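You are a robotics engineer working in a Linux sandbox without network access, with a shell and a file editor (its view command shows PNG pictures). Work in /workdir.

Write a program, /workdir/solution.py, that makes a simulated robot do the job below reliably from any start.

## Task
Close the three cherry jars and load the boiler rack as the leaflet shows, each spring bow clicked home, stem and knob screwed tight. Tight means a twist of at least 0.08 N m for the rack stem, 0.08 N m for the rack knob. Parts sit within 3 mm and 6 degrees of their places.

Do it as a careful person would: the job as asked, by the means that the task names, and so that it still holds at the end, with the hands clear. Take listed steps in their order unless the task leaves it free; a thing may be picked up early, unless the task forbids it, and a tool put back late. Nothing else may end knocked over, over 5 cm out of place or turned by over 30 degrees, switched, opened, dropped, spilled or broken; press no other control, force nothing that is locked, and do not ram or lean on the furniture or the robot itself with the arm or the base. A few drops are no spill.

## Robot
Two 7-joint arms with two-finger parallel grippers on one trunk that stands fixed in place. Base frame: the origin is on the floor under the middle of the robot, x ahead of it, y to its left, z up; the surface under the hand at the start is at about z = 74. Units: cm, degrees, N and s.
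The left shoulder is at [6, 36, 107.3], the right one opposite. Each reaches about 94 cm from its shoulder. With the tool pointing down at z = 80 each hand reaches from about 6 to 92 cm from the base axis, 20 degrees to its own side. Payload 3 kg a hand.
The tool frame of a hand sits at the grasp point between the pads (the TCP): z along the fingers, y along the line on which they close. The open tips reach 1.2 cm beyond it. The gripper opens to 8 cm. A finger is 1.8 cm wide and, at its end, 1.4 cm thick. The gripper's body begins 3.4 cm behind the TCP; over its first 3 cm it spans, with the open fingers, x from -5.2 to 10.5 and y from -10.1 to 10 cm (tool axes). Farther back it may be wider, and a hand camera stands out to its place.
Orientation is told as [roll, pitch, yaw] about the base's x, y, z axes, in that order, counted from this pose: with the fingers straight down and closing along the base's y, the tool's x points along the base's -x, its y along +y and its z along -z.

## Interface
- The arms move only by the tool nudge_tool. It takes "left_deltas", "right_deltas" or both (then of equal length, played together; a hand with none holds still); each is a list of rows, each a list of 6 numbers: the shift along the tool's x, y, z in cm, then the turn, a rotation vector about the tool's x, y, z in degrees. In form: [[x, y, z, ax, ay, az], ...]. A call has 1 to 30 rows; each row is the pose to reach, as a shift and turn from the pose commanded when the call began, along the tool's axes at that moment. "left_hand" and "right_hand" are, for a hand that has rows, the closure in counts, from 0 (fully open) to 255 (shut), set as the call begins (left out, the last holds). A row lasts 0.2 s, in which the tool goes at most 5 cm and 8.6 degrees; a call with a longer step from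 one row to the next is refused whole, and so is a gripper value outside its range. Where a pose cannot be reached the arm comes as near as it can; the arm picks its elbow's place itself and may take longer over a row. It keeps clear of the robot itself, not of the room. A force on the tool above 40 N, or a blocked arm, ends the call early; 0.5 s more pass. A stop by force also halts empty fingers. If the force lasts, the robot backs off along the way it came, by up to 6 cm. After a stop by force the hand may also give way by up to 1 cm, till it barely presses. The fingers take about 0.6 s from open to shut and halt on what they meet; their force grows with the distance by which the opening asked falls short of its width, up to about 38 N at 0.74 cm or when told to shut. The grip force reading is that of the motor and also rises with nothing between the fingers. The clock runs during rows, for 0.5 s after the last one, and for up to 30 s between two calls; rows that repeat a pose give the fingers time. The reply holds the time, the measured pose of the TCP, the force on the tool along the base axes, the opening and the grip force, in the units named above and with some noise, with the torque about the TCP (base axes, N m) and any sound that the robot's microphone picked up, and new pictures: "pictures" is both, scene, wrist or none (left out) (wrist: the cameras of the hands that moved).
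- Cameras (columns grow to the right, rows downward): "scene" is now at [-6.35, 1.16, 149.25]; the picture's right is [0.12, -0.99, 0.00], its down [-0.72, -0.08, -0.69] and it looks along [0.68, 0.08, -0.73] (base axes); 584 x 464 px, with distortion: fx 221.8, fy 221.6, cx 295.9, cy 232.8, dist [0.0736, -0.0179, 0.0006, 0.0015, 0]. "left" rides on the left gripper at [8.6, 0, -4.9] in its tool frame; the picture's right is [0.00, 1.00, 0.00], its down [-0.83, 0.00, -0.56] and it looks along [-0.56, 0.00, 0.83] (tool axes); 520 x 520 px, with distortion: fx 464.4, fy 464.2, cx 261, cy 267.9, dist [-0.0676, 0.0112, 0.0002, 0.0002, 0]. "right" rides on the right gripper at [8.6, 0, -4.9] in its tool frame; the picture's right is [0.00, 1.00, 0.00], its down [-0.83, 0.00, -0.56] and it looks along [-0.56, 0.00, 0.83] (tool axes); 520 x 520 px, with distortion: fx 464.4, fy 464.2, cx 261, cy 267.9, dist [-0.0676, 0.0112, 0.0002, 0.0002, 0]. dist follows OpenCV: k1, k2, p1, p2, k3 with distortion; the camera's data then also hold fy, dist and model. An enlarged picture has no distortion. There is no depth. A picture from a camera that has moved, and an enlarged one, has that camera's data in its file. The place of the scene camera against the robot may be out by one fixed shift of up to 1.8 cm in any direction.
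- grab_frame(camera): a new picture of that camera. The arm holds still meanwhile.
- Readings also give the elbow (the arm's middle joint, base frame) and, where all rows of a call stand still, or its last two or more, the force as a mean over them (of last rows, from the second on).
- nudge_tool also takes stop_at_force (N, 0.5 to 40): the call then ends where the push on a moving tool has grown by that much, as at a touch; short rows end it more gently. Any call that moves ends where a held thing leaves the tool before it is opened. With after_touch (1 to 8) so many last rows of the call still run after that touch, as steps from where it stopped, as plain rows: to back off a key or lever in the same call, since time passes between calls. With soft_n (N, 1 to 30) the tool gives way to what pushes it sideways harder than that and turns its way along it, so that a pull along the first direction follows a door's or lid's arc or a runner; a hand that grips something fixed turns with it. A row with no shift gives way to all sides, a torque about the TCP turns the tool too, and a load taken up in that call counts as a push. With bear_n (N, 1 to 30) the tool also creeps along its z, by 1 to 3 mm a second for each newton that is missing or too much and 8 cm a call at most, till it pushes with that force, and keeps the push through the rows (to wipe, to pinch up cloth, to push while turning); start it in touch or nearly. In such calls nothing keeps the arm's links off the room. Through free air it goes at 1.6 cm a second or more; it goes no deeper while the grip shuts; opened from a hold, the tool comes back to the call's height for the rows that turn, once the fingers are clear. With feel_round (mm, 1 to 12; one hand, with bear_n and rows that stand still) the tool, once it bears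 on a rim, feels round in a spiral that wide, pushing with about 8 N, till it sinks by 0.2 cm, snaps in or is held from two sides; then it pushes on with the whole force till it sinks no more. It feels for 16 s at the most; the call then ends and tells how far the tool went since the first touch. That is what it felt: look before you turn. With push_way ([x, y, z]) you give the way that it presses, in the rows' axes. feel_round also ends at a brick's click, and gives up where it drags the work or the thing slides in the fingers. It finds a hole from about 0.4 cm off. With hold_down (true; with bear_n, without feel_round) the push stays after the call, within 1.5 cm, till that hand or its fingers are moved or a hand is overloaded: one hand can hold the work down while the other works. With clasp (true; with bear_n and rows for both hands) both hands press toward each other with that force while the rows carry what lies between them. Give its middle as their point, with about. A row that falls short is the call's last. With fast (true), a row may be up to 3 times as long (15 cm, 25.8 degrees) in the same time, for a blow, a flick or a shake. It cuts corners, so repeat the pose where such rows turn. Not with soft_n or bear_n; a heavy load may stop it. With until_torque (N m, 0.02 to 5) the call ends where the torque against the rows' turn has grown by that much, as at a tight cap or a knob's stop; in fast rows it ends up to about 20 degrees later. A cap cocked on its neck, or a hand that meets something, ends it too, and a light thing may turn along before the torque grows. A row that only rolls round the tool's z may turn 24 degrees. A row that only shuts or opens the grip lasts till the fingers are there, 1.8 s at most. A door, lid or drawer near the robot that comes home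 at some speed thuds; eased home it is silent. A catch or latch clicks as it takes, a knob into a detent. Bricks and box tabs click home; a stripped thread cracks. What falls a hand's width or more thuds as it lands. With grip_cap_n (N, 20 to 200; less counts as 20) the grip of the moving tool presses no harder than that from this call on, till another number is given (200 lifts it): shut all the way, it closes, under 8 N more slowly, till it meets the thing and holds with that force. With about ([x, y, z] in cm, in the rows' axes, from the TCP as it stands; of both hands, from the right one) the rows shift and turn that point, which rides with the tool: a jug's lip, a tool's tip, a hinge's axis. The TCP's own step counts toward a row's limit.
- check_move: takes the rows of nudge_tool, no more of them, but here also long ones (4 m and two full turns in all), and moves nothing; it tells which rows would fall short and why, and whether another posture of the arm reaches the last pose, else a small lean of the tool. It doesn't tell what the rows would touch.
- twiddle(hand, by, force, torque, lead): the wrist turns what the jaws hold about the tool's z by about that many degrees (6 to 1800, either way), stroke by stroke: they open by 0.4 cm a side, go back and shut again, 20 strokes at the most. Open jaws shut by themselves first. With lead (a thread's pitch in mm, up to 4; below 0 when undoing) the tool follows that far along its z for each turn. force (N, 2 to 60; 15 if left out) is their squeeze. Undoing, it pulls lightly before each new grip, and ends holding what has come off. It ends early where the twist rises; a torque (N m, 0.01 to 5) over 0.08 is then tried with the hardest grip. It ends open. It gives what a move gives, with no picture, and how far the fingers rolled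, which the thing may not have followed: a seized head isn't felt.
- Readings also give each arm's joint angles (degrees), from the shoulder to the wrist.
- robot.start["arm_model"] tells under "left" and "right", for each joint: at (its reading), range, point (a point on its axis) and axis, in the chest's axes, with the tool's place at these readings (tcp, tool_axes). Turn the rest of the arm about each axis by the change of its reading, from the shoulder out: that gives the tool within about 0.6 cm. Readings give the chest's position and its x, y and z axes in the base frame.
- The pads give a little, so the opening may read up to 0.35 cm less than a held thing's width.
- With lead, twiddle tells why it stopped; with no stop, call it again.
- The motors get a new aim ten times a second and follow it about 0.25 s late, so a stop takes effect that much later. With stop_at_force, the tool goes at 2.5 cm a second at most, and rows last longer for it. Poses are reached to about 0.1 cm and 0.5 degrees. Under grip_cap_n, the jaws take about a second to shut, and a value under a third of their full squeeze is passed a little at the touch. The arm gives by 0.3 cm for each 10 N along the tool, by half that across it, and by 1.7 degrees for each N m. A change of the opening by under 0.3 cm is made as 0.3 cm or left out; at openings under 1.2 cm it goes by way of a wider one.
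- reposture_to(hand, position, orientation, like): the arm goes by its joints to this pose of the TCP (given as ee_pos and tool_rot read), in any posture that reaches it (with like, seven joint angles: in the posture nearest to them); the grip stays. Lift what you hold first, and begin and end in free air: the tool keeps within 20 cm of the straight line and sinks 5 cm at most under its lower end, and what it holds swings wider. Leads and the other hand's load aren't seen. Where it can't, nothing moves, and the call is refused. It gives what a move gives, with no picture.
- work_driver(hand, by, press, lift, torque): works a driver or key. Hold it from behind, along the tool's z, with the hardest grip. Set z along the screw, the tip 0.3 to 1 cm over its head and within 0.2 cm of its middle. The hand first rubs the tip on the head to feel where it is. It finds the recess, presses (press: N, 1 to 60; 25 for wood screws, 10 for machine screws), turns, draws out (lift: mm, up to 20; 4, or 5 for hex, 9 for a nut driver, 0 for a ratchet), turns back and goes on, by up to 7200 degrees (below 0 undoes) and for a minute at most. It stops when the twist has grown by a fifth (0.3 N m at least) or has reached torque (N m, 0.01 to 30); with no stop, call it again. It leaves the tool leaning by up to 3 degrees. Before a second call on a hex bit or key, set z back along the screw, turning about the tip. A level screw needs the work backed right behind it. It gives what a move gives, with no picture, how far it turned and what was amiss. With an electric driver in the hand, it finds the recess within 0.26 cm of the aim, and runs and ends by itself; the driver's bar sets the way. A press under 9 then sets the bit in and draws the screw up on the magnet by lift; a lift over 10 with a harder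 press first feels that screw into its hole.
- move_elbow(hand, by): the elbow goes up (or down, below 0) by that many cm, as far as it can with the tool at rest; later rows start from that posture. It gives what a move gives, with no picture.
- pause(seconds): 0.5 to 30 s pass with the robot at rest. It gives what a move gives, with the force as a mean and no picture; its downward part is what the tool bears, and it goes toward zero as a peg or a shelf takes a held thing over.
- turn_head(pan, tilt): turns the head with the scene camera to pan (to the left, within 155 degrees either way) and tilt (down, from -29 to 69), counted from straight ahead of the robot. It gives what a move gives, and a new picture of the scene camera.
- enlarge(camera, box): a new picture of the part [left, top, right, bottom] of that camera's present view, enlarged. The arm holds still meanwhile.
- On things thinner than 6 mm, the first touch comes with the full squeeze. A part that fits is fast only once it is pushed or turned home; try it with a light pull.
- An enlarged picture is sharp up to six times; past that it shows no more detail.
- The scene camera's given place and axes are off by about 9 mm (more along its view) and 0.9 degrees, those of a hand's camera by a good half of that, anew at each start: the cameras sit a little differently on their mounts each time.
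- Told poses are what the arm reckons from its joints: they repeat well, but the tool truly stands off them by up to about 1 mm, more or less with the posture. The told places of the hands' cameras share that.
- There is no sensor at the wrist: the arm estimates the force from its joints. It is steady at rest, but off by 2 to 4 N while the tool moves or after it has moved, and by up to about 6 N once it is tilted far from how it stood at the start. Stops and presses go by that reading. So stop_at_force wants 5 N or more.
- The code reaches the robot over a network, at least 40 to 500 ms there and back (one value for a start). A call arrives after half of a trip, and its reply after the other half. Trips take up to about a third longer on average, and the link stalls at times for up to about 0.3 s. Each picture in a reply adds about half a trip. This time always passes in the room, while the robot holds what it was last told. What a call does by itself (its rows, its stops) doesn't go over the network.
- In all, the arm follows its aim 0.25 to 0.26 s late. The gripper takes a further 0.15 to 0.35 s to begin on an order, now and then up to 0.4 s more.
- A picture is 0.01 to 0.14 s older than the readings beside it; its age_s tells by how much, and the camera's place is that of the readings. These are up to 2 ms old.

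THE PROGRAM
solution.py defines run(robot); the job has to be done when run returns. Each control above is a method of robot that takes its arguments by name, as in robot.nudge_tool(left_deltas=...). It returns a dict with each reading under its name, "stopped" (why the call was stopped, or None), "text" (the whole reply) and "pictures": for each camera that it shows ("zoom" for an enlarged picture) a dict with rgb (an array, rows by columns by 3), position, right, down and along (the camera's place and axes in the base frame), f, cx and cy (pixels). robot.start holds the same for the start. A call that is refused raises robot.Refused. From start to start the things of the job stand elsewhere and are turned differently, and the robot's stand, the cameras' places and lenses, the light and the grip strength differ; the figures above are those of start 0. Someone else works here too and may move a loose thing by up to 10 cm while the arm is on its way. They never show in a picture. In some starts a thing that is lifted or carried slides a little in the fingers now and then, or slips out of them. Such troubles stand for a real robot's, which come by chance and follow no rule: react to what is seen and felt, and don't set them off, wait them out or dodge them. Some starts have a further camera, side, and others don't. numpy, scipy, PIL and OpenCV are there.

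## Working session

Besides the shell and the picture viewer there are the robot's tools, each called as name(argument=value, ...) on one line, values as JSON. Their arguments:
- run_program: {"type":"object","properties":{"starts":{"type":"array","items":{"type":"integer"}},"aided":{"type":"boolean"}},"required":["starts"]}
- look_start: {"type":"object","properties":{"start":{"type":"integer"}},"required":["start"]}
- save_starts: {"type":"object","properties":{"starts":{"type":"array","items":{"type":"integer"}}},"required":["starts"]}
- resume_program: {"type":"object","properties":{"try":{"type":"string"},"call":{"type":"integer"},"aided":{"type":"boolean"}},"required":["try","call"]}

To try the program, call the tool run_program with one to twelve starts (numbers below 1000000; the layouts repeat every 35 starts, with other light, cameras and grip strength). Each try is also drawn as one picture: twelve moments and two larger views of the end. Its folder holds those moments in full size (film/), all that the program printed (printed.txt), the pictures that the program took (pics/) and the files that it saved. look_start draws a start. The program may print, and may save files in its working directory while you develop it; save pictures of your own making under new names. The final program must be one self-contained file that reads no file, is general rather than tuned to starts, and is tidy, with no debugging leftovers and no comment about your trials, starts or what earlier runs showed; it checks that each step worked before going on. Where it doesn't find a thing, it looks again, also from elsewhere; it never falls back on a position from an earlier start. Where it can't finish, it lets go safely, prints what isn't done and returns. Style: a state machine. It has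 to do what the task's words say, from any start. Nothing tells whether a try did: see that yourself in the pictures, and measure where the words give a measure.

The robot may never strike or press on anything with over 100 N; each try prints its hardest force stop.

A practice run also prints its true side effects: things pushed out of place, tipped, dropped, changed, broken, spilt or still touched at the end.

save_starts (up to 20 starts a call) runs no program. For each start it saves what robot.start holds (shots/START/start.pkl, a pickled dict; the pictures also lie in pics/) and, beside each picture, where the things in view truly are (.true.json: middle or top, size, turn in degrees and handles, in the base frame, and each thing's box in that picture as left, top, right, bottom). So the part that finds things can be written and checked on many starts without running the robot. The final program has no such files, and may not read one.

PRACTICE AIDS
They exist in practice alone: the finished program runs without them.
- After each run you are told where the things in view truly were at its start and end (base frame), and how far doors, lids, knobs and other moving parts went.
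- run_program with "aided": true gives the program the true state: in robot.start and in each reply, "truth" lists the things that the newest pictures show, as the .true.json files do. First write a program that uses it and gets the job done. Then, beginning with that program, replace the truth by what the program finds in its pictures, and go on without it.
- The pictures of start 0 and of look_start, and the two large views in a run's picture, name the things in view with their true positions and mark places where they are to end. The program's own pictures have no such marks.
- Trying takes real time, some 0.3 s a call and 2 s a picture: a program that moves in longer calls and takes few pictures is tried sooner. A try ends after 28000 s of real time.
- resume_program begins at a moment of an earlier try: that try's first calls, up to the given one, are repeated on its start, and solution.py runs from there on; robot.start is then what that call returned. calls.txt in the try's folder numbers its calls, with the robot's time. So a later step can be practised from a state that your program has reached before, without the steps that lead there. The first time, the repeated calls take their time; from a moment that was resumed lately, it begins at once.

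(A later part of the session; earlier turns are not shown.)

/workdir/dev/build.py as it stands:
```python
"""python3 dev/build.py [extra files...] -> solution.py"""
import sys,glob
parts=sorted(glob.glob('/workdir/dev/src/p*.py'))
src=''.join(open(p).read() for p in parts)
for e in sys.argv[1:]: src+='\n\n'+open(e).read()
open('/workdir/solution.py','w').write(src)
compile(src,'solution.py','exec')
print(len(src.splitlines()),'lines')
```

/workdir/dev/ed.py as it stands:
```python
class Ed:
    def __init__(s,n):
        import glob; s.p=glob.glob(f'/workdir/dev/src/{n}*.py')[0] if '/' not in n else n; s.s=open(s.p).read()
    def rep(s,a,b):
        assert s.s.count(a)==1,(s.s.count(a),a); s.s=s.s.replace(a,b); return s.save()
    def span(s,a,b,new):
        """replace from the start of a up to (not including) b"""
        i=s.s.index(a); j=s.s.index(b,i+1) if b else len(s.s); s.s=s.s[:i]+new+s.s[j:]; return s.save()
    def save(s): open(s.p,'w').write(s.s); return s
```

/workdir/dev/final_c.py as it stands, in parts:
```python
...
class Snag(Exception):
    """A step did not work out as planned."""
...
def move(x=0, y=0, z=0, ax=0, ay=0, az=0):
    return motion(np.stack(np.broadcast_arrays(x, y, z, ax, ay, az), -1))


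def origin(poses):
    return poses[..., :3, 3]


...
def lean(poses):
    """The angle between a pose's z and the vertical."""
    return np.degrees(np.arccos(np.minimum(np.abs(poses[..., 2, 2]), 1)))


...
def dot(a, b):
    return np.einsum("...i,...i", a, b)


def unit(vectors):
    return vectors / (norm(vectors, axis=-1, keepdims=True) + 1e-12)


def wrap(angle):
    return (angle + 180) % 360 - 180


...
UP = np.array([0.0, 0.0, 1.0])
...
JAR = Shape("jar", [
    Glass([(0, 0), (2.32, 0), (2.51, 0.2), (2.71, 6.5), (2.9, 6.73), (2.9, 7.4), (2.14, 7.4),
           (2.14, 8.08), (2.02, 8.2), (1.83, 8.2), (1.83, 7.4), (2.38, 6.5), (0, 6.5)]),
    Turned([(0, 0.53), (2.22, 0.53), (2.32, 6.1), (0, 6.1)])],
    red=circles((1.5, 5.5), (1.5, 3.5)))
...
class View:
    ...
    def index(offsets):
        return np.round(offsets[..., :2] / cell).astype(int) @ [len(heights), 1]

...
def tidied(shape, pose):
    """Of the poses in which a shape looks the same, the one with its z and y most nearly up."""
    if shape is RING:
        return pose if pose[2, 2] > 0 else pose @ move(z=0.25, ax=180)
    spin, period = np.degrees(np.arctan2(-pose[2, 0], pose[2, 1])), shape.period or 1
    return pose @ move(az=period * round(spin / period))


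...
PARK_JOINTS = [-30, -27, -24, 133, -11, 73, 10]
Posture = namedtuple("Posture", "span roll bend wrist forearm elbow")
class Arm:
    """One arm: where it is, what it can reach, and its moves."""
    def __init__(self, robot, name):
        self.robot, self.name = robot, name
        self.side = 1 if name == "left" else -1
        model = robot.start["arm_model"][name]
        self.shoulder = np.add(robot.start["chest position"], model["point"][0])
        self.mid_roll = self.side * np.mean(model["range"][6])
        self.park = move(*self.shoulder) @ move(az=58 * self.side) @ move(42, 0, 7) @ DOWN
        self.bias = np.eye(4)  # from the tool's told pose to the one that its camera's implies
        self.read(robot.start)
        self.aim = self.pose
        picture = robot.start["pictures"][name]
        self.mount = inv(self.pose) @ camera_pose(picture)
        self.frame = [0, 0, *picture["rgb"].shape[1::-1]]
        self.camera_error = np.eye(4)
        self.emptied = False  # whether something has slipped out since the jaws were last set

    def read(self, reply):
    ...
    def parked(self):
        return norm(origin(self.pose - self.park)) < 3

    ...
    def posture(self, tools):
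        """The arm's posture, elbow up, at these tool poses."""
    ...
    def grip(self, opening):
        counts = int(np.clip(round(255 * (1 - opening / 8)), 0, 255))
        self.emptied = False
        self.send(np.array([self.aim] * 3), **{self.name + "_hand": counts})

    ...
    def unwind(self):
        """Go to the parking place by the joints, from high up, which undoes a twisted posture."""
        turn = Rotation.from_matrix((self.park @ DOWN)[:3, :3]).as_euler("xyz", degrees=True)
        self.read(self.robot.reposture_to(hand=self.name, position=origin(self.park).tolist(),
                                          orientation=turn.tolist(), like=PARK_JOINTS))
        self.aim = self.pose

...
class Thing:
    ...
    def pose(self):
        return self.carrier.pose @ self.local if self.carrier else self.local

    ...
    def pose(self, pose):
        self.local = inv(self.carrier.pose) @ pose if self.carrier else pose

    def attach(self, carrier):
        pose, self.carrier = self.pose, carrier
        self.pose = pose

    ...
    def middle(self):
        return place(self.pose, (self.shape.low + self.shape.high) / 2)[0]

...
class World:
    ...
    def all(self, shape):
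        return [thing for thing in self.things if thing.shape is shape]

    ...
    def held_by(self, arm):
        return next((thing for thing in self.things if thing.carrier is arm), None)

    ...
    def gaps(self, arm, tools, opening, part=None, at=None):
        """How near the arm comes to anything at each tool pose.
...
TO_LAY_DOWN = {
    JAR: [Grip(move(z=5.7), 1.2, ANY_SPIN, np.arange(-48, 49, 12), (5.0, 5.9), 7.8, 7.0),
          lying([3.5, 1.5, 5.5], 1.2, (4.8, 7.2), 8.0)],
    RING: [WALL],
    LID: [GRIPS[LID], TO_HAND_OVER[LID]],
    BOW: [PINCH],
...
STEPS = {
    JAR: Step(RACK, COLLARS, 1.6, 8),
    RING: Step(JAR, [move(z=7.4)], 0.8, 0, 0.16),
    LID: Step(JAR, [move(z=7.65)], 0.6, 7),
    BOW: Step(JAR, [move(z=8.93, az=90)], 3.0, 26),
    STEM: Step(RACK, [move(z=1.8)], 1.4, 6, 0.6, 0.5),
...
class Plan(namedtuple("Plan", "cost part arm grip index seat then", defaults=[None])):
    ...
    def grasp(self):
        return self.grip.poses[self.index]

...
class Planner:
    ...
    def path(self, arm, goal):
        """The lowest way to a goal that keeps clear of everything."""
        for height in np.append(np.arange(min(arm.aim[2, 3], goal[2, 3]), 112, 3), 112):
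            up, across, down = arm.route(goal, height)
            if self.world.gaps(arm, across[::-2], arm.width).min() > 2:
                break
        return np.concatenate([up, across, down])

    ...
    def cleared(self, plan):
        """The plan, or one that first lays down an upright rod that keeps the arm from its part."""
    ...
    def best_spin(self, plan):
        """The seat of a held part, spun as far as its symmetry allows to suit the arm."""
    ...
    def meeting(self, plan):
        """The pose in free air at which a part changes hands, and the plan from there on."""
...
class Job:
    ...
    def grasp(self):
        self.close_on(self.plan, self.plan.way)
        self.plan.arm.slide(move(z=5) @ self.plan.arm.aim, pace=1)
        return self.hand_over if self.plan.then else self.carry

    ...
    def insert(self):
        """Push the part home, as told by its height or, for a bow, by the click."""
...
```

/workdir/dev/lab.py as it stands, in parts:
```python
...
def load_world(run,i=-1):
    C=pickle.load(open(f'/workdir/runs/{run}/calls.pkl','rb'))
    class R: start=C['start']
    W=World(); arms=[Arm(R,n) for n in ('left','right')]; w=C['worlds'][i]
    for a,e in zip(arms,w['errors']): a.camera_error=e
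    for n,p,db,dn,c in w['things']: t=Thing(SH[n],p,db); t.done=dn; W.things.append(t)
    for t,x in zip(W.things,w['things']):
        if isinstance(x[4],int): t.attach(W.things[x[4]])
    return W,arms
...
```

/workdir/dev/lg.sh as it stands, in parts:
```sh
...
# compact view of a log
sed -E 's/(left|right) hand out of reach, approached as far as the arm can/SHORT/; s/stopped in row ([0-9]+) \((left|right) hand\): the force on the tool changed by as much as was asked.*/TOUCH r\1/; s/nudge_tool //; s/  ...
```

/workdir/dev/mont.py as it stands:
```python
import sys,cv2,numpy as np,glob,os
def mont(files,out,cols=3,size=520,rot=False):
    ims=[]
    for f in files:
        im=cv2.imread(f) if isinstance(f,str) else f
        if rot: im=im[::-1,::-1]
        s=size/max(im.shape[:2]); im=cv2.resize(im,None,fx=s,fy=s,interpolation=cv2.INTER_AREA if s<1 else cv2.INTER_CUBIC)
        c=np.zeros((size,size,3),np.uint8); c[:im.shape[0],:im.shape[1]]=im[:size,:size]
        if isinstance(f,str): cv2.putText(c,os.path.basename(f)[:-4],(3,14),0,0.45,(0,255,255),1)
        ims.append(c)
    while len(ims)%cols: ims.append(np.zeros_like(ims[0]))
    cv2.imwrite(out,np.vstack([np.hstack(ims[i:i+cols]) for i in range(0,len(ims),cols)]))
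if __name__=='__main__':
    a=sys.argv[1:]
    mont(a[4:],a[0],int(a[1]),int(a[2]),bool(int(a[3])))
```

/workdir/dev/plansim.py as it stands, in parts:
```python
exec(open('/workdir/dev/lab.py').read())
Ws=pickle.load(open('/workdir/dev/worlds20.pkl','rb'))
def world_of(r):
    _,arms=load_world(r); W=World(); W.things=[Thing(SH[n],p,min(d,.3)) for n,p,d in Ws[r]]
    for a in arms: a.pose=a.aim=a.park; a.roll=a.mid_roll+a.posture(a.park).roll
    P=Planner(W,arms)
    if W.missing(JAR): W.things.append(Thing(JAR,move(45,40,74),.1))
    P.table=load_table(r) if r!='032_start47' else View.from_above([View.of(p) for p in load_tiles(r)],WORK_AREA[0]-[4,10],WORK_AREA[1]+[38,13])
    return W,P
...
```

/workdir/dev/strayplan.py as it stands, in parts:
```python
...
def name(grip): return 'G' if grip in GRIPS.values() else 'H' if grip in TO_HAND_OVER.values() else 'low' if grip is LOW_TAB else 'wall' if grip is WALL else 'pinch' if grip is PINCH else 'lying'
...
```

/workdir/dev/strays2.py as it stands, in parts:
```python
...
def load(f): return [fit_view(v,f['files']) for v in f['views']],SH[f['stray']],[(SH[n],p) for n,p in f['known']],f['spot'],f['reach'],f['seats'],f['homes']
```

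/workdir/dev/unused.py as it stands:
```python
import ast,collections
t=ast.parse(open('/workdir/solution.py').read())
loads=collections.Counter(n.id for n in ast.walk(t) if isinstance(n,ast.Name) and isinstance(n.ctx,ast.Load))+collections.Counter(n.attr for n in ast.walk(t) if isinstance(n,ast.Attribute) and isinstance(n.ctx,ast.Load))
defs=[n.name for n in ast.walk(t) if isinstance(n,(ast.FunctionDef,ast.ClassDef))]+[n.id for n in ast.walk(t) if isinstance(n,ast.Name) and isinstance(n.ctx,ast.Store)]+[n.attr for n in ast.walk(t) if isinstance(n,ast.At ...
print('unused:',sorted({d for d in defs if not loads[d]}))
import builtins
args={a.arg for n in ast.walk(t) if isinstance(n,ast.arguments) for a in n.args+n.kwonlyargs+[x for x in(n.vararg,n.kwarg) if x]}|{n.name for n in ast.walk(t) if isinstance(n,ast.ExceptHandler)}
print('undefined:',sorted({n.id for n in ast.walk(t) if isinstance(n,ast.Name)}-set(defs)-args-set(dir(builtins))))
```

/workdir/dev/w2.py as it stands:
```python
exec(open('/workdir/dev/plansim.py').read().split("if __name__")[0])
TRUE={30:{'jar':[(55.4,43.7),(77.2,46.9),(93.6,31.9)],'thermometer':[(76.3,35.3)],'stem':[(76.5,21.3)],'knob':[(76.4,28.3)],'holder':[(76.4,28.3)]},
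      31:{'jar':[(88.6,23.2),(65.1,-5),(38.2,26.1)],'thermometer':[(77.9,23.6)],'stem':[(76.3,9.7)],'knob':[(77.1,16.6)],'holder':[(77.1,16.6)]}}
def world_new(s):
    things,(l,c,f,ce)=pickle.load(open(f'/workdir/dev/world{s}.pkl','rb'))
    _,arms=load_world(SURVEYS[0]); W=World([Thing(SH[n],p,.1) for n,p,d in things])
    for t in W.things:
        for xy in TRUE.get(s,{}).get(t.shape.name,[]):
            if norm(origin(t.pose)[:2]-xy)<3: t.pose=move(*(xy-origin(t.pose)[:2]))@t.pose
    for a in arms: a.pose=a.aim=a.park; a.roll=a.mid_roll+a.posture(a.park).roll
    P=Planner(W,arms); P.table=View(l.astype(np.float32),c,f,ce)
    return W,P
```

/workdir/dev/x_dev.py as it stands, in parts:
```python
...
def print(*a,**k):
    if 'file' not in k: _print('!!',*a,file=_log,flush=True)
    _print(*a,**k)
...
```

```bash
cd /workdir; cat > /tmp/a100.py <<'E'
exec(open('/workdir/dev/lab.py').read())
run='043_start100'
C=pickle.load(open(f'runs/{run}/calls.pkl','rb'))
print([w['n'] for w in C['worlds']])
W,arms=load_world(run,[w['n'] for w in C['worlds']].index(179))
a=arms[0]
print(C['start']['arm_model']['left']['range'])
for n,k,st,r in C['calls']:
    if 180<=n<=200:
        a.read(r); p=a.posture(a.pose)
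        print(n,k,st,origin(a.pose),'along',a.pose[:3,2],'q',a.joints,'span %.0f roll %.0f bend %.0f'%(p.span,p.roll+a.mid_roll,p.bend))
E
python3 /tmp/a100.py; cat dev/plansim.py
```

```text
[11, 24, 39, 41, 43, 45, 47, 51, 53, 75, 96, 116, 122, 137, 159, 179, 193]
[[-164.0, 164.0], [-99.0, 99.0], [-164.0, 164.0], [6.0, 174.0], [-164.0, 164.0], [-33.0, 179.0], [-209.0, 119.0]]
180 nudge_tool locate [75.27 32.24 98.85] along [ 0.29 -0.58 -0.76] q [-50.3  37.7  54.9 106.   13.6  34.9 -66.4] span 55 roll -90 bend 48
181 nudge_tool locate [75.9  35.86 99.82] along [ 0.35 -0.61 -0.71] q [-57.3  41.1  59.8 105.9  13.   33.6 -80.4] span 55 roll -107 bend 49
183 move_elbow locate [75.89 35.87 99.84] along [ 0.35 -0.61 -0.71] q [ -27.6   26.5   24.   103.1   47.4   43.5 -100.3] span 55 roll -107 bend 49
184 nudge_tool locate [76.02 35.72 94.78] along [ 0.35 -0.61 -0.71] q [ -27.4   31.5   24.5  103.3   48.7   39.4 -104.4] span 55 roll -112 bend 47
186 nudge_tool grasp [76.01 35.73 94.79] along [ 0.35 -0.61 -0.71] q [ -27.3   31.4   24.5  103.4   48.7   39.5 -104.4] span 55 roll -112 bend 47
187 nudge_tool grasp [75.9  35.83 94.79] along [ 0.35 -0.61 -0.71] q [ -27.5   31.3   24.6  103.6   48.8   39.5 -104.6] span 55 roll -113 bend 47
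188 nudge_tool grasp [75.96 35.84 89.07] along [ 0.35 -0.61 -0.71] q [ -27.4   37.6   25.1  102.6   50.1   35.5 -109.3] span 55 roll -119 bend 44
189 nudge_tool grasp [75.96 35.85 89.08] along [ 0.35 -0.61 -0.71] q [ -27.4   37.6   25.1  102.6   50.2   35.5 -109.3] span 55 roll -119 bend 44
190 nudge_tool grasp [75.92 35.82 94.07] along [ 0.35 -0.61 -0.71] q [ -27.6   32.1   24.8  103.4   48.7   38.9 -105. ] span 55 roll -113 bend 46
191 nudge_tool carry [57.53 32.41 91.87] along [ 0.63 -0.14 -0.76] q [ -62.    28.9   74.4  150.4   43.5  -29.2 -200.8] span 32 roll 53 bend 9
192 nudge_tool carry [53.93 32.   91.6 ] along [ 0.67 -0.04 -0.74] q [  15.1    8.8   -9.3  161.5    1.6  -32.6 -167. ] span 28 roll 9 bend 12
193 nudge_tool recover [53.89 31.98 96.53] along [ 0.67 -0.04 -0.74] q [  16.5   -2.4   -8.9  162.6    8.7  -22.9 -173.6] span 27 roll 14 bend 5
194 move_elbow carry [53.89 31.99 96.51] along [ 0.67 -0.04 -0.74] q [  16.5   -2.4   -8.9  162.6    8.7  -22.9 -173.5] span 27 roll 14 bend 5
195 nudge_tool carry [53.48 31.98 91.83] along [ 0.68 -0.02 -0.73] q [  30.6    8.6  -24.6  162.4    0.5  -32.9 -166.8] span 28 roll 4 bend 12
196 nudge_tool recover [53.52 31.95 96.85] along [ 0.68 -0.02 -0.73] q [  33.5   -3.5  -23.2  162.9   17.2  -23.2 -182.6] span 27 roll 12 bend 6
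197 move_elbow carry [53.52 31.95 96.85] along [ 0.68 -0.02 -0.73] q [  33.5   -3.5  -23.2  163.    17.2  -23.3 -182.6] span 27 roll 12 bend 6
198 nudge_tool carry [49.55 17.92 89.1 ] along [ 0.25 -0.44 -0.86] q [  21.9   19.2  -20.3  134.7 -104.   -32.7   36.7] span 31 roll -136 bend 17
199 nudge_tool carry [45.94 11.47 85.11] along [-0.03 -0.54 -0.84] q [  -4.6   33.    17.3  120.  -134.1  -32.9  119.3] span 34 roll -71 bend 31
200 nudge_tool recover [45.8  11.48 85.7 ] along [-0.02 -0.54 -0.84] q [  -5.6   32.    18.   121.  -133.2  -32.8  118.1] span 34 roll -71 bend 31
exec(open('/workdir/dev/lab.py').read())
Ws=pickle.load(open('/workdir/dev/worlds20.pkl','rb'))
def world_of(r):
    _,arms=load_world(r); W=World(); W.things=[Thing(SH[n],p,min(d,.3)) for n,p,d in Ws[r]]
    for a in arms: a.pose=a.aim=a.park; a.roll=a.mid_roll+a.posture(a.park).roll
    P=Planner(W,arms)
    if W.missing(JAR): W.things.append(Thing(JAR,move(45,40,74),.1))
    P.table=load_table(r) if r!='032_start47' else View.from_above([View.of(p) for p in load_tiles(r)],WORK_AREA[0]-[4,10],WORK_AREA[1]+[38,13])
    return W,P
def sim(W,P):
    out=[]; t0=time.time()
    for k in range(30):
        sh=next((s for s in STEPS if any(not p.done for p in W.all(s))),None)
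        if sh is None: break
        plan=P.cleared(P.plan([p for p in W.all(sh) if not p.done]))
        tag=plan.part.shape.name[:1]+plan.arm.name[0].upper()
        if np.isinf(plan.cost):
            out.append(f'!!{sh.name}@{origin(plan.part.pose)[:2].round()}'); plan.part.done=True; plan.part.pose=move(0,0,0); continue
        part=plan.part; tilt=lean(plan.entry)
        part.carrier,part.local=plan.arm,inv(plan.grasp)
        if plan.then:
            try: m,tk=P.meeting(plan)
            except Snag: out.append('!!MEET '+sh.name); part.carrier=None; part.done=True; part.pose=move(0,0,0); continue
            c=sum(W.effort(e.arm,(m@e.grasp)[None],8)[0] for e in (plan,tk))
            if c>2: tag+=f'(meet{c:.0f})'
            cost=plan.cost; plan=tk._replace(cost=cost); part.carrier,part.local=plan.arm,inv(plan.grasp)
        seat=P.best_spin(plan); part.carrier=None; part.pose=seat.pose if seat.base else tidied(part.shape,seat.pose)
        if seat.base: part.attach(seat.base); part.done=True
        else: tag='['+tag+'>%d,%d]'%tuple(part.middle()[:2])
        if plan.cost>3.5 or not seat.base: out.append(f'{tag}{plan.cost:.0f}'+(f'/{tilt:.0f}' if tilt>1 else ''))
    return ' '.join(out)+f'  ({time.time()-t0:.0f}s)'
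def shove(W,t,rng):
    tree=cKDTree(np.vstack([o.points()[:,:2] for o in W.things if o is not t])); p0=t.pose; mid=t.middle()
    for _ in range(200):
        a=rng.uniform(0,6.283); d=rng.uniform(6,10); t.pose=move(*(mid+[d*np.cos(a),d*np.sin(a),0]),az=rng.uniform(-20,20))@move(*-mid)@p0
        if tree.query(t.points()[:,:2])[0].min()>1.0: return
    t.pose=p0
if __name__=='__main__':
    for r in SURVEYS[int(sys.argv[1])::2]:
      for k in range(int(sys.argv[2]),int(sys.argv[3])):
        W,P=world_of(r); rng=np.random.default_rng(k*100+int(r[-2:])); tag=''
        if k:
            ts=[W.all(RACK)[0],W.all(JAR)[k%3],W.all(BOW)[k%2]]
            for t in ts: shove(W,t,rng)
            tag=' '.join(str(origin(t.pose)[:2].round().astype(int)) for t in ts)
        print(r[-2:],tag,sim(W,P).replace(' rL4','').replace(' rR4',''),flush=True)
```

```bash
cd /workdir; cat > /tmp/q5.py <<'E'
exec(open('/workdir/dev/lab.py').read())
def twist(a,tools):
    p=a.posture(tools); along=tools[...,:3,2]
    n=unit(np.cross(p.forearm,UP)); d=np.cross(p.forearm,n)
    n=unit(np.cross(p.wrist-a.shoulder,UP)); d=np.cross(p.forearm,n)
    return np.degrees(np.arctan2(dot(along,n),dot(along,d))),p.bend
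rows=[]
for d in sorted(glob.glob('runs/04[013]_start*')+glob.glob('runs/03[678]_start*')):
    try: C=pickle.load(open(d+'/calls.pkl','rb'))
    except Exception as e: continue
    class R: start=C['start']
    arms=[Arm(R,n) for n in ('left','right')]
    last={}
    for n,k,st,r in C['calls']:
        for a in arms:
            a.read(r)
            if a.name in last and norm(last[a.name]-a.pose)<.3: continue
            last[a.name]=a.pose
            t,b=twist(a,a.pose); rows.append((d[5:],n,st,a.name,float(t),float(b),a.joints[4],a.joints[5]))
print(len(rows))
T=np.array([r[4:] for r in rows])
print('model twist pct',np.percentile(abs(T[:,0]),[50,90,99,99.9,100]),'bend',np.percentile(T[:,1],[0,.1,1,10,50]))
print('q5',np.percentile(abs(T[:,2]),[50,90,99,99.9,100]),'q6',np.percentile(T[:,3],[0,.1,1,10,50]))
for r in rows:
    if (abs(r[4])>95 or r[5]<19 or r[7]<8) and r[0]!='043_start100': print(r[:4],np.round(r[4:]))
for r in rows:
    if r[0]=='043_start100' and 188<r[1]<200: print(r[:4],np.round(r[4:]))
E
python3 /tmp/q5.py | tail -70
```

```text
9718
model twist pct [  0.49  32.68  78.64 126.96 175.13] bend [ 5.31 20.32 24.75 34.18 48.32]
q5 [ 13.45  39.8   75.2  132.2  162.2 ] q6 [-33.2 -32.6  21.   34.1  49.5]
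('036_start142', 350, 'hand_over', 'right') [-82.  35.  22.   8.]
('036_start142', 432, 'hand_over', 'left') [82. 35. 25.  8.]
('036_start150', 303, 'hand_over', 'right') [-111.   82.  111.   79.]
('036_start150', 307, 'hand_over', 'left') [97. 87. 98. 88.]
('036_start150', 309, 'hand_over', 'left') [104.  84. 105.  85.]
('036_start150', 312, 'hand_over', 'left') [109.  83. 110.  83.]
('036_start150', 315, 'hand_over', 'right') [-97.  87.  97.  86.]
('036_start150', 374, 'hand_over', 'left') [111.  75.  71.   7.]
('036_start150', 377, 'hand_over', 'right') [-96.  82.  96.  81.]
('036_start150', 379, 'hand_over', 'right') [-103.   79.  103.   78.]
('036_start150', 382, 'hand_over', 'right') [-109.   76.  109.   74.]
('036_start150', 385, 'hand_over', 'left') [97. 81. 60. 25.]
('038_start176', 377, 'locate', 'left') [-105.   44. -106.   50.]
('038_start176', 379, 'locate', 'left') [-112.   38. -111.   43.]
('038_start176', 381, 'recover', 'left') [-105.   40. -105.   44.]
('038_start182', 585, 'hand_over', 'left') [116.  30. -58. -21.]
('038_start182', 586, 'hand_over', 'left') [111.  82. -11.  -0.]
('038_start182', 589, 'hand_over', 'right') [-97.  88.  97.  86.]
('038_start182', 591, 'hand_over', 'right') [-104.   85.  103.   82.]
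('038_start182', 594, 'hand_over', 'right') [-110.   82.  108.   78.]
('038_start182', 597, 'hand_over', 'left') [97. 87. -6. 15.]
('038_start183', 687, 'hand_over', 'left') [112.  55. 102.  33.]
('038_start183', 688, 'hand_over', 'left') [119.  78. 104.  46.]
('038_start183', 696, 'hand_over', 'right') [-100.   86.   98.   81.]
('038_start183', 699, 'hand_over', 'left') [106.  84.  93.  55.]
('038_start188', 218, 'grasp', 'left') [96. 27. 63.  3.]
('038_start189', 172, 'hand_over', 'right') [-80.  33.  -3.   8.]
('038_start189', 567, 'hand_over', 'right') [-82.  35. -18.   7.]
('038_start189', 750, 'hand_over', 'left') [112.  81.  94.  42.]
('038_start189', 755, 'hand_over', 'right') [-102.   85.   77.   37.]
('038_start189', 758, 'hand_over', 'right') [-108.   83.   83.   32.]
('038_start189', 761, 'hand_over', 'left') [98. 87. 80. 51.]
('043_start65', 187, 'carry', 'left') [ 151.    9. -123.   14.]
('043_start65', 188, 'carry', 'left') [-172.   31. -157.   40.]
('043_start65', 191, 'carry', 'left') [-172.   35. -161.   44.]
('043_start65', 194, 'insert', 'left') [-173.   36. -162.   44.]
('043_start65', 196, 'release', 'left') [-172.   33. -159.   41.]
('043_start100', 190, 'grasp', 'left') [64. 46. 49. 39.]
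('043_start100', 191, 'carry', 'left') [150.   9.  44. -29.]
('043_start100', 192, 'carry', 'left') [-175.   12.    2.  -33.]
('043_start100', 193, 'recover', 'left') [-161.    5.    9.  -23.]
('043_start100', 195, 'carry', 'left') [-172.   12.    0.  -33.]
('043_start100', 196, 'recover', 'left') [-148.    6.   17.  -23.]
('043_start100', 198, 'carry', 'left') [  84.   17. -104.  -33.]
('043_start100', 199, 'carry', 'left') [  74.   31. -134.  -33.]
```

```bash
cd /workdir; cp -r dev/src dev/src_v10; python3 - <<'E'
import sys; sys.path.insert(0,'/workdir/dev')
from ed import Ed
Ed('p3').rep('''        bend = np.degrees(np.arccos(dot(forearm, along)))
        return Posture(span, wrap(roll - self.mid_roll), bend, wrist, forearm,
''','''        # The wrist can't bend back against the elbow's way; then only its sideways bend counts.
        sideways = unit(np.cross(line, UP))
        bend = np.where(dot(along, np.cross(forearm, sideways)) > 0, np.arccos(dot(forearm, along)),
                        np.arcsin(np.abs(dot(along, sideways))))
        return Posture(span, wrap(roll - self.mid_roll), np.degrees(bend), wrist, forearm,
''')
E
cat > /tmp/a66.py <<'E'
exec(open('/workdir/dev/lab.py').read())
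W,arms=load_world('043_start66',-1); a=arms[0]
jar=max(W.all(JAR),key=lambda t:t.pose[0,3]); print(origin(jar.pose),a.shoulder)
g=TO_LAY_DOWN[JAR][0]; T=(jar.pose@g.entries); p=a.posture(T)
for j in range(T.shape[1]):
    i=p.span[:,j].argmin(); print(lean(T[i,j]).round(),p.span[i,j].round(2),p.bend[i,j].round(),p.roll[i,j].round(),W.gaps(a,T[i,j][None],7.8,jar,jar.pose))
E
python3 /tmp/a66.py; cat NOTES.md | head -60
```

```text
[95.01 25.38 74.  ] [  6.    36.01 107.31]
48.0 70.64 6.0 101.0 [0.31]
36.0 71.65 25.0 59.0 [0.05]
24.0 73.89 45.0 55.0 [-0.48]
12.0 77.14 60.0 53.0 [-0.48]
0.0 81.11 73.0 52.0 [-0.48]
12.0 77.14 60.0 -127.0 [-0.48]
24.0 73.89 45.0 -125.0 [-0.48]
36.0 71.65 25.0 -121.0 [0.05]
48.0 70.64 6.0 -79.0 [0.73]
```

```bash
cd /workdir; python3 - <<'E'
import sys; sys.path.insert(0,'/workdir/dev')
from ed import Ed
Ed('p3').rep('''        self.emptied = False  # whether something has slipped out since the jaws were last set
''','''        self.emptied = False  # whether something has slipped out since the jaws were last set
        self.balks = 0        # how many moves in a row have fallen short
''').rep('''        self.emptied |= "left the tool" in stopped
''','''        self.emptied |= "left the tool" in stopped
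        self.balks = self.balks + 1 if short else 0
''').rep('''        if stopped and "as was asked" not in stopped:
            raise Snag(stopped)
''','''        if stopped and not ("stop_at_force" in options and "the force on the tool" in stopped):
            raise Snag(stopped)
''').rep('''                                          orientation=turn.tolist(), like=PARK_JOINTS))
        self.aim = self.pose
''','''                                          orientation=turn.tolist(), like=PARK_JOINTS))
        self.aim, self.balks = self.pose, 0
''').rep('''        """Go to the parking place by the joints, from high up, which undoes a twisted posture."""''',
'''        """Go to the parking place by the joints, which undoes a twisted posture."""''')
Ed('p6').rep('''        for arm in self.arms:
            if not arm.parked() and not self.world.held_by(arm):
                arm.grip(min''','''        for arm in self.arms:
            if arm.balks > 2:
                arm.unwind()
            if not arm.parked() and not self.world.held_by(arm):
                arm.grip(min''')
E
cat runs/0[34]*/log.txt | grep -o "stopped in row.*" | sed -E 's/[0-9]+/N/g; s/(left|right) hand/H/' | cut -c1-110 | sort | uniq -c | sort -rn | head -20
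cat > /tmp/bendsim.py <<'E'
exec(open('/workdir/dev/w2.py').read())
def sim2(W,P):
    out=[]
    for k in range(30):
        sh=next((s for s in STEPS if any(not p.done for p in W.all(s))),None)
        if sh is None: break
        plan=P.cleared(P.plan([p for p in W.all(sh) if not p.done]))
        if np.isinf(plan.cost): out.append('!!'+sh.name); break
        part,arm=plan.part,plan.arm; tag=part.shape.name[:1]+arm.name[0]; c=plan.cost
        def go(arm,goal):
            path=P.path(arm,goal); b=arm.posture(path).bend.min(); arm.pose=arm.aim=goal; arm.roll=arm.mid_roll+arm.posture(goal).roll; return b
        b=[go(arm,move(z=5)@plan.entry)]
        part.carrier,part.local=arm,inv(plan.grasp)
        if plan.then:
            m,tk=P.meeting(plan); b.append(go(arm,m@plan.grasp)); b.append(go(tk.arm,m@tk.grasp@move(z=-16)))
            plan=tk; part.carrier,part.local=plan.arm,inv(plan.grasp); b.append(go(arm,arm.park)); arm=plan.arm
        seat=P.best_spin(plan); b.append(go(arm,move(z=4)@seat.pose@plan.grasp))
        part.carrier=None; part.pose=seat.pose if seat.base else tidied(part.shape,seat.pose)
        if seat.base: part.attach(seat.base); part.done=True
        else: tag='['+tag+'>%d,%d]'%tuple(part.middle()[:2])
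        b.append(go(arm,arm.park))
        if min(b)<25 or not seat.base: out.append(tag+'%.0f:'%c+'/'.join('%.0f'%x for x in b))
    return ' '.join(out)
for s in sys.argv[1:]:
    t=time.time()
    if len(s)<3: W,P=world_new(int(s))
    else: W,P=world_of(s)
    print(s,sim2(W,P),'%.0fs'%(time.time()-t),flush=True)
E
(timeout 400 python3 /tmp/bendsim.py 30 27 26 > /tmp/b1.txt 2>&1 &  timeout 400 python3 /tmp/bendsim.py 31 25 29 > /tmp/b2.txt 2>&1; wait); cat /tmp/b1.txt /tmp/b2.txt
```

```text
    438 stopped in row N (H): the force on the tool changed by as much as was asked; the  
    221 stopped in row N (H): the force on the tool changed by as much as was asked; the c 
    140 stopped in row N (H): the force on the tool changed by as much as was asked; the 
     19 stopped in row N (H): the held thing left the tool; the commanded pose is now the measured one
     11 stopped in row N (H): the held thing left the tool; the commanded pose is now the 
     11 stopped in row N (H): the force on the tool changed by as much as was asked; the  {'heard': 'snap'}
      7 stopped in row N (H): the held thing left the tool; the commanded pose is now the  
      5 stopped in row N (H): the force on the tool passed its limit at N N (the readings are from after the stop); th
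      2 stopped in row N (H): the force on the tool passed its limit at N N (the readin 
      2 stopped in row N (H): the force on the tool changed by as much as was asked; the {'heard': 'snap'}
      1 stopped in row N (H): the held thing left the tool; the commanded pose is now the  {'heard': 'thud'}
      1 stopped in row N (H): the force on the tool passed its limit at N N (the readings 
      1 stopped in row N (H): the force on the tool passed its limit at N N (the reading {'heard': 'snap'}
      1 stopped in row N (H): the force on the tool passed its limit at N N (the reading 
30 [bl>35,-23]7:51/38/38 [br>35,15]7:49/39/39 [tl>47,27]9:44/46/64 [jl>36,-4]10:26/30/45 100s
27 [br>68,-44]7:37/37/42 [br>40,32]6:47/47/52 113s
26 [br>56,8]6:50/40/40 bl1:30/24/53/35/44/51 88s
31 [tl>35,15]9:37/39/54 100s
25 [br>36,12]8:42/35/35 br1:30/24/53/35/44/56 84s
29 [br>40,16]7:50/34/34 109s
```

```bash
cd /workdir; python3 dev/unused.py; python3 dev/build.py; awk 'length>100' solution.py | wc -l; python3 -c "import solution; print('ok')"; grep -c "Spy\|pickle" solution.py; cp solution.py dev/final_d.py; python3 -c "
import random
r=random.SystemRandom(); out=[]
while len(out)<20:
    s=r.randrange(1000,1000000)
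    if s%35 not in [33,34]+[o%35 for o in out]: out.append(s)
print([(s,s%35) for s in out])"
```

```text
unused: ['_', '__getattr__', 'pic', 'sys']
undefined: []
2227 lines
0
ok
0
[(286709, 24), (124127, 17), (239449, 14), (940858, 23), (40855, 10), (780648, 8), (894574, 9), (167035, 15), (421323, 28), (145355, 0), (667652, 27), (276949, 29), (377120, 30), (380102, 2), (430190, 5), (133143, 3), (493574, 4), (579472, 12), (270641, 21), (565397, 7)]
```

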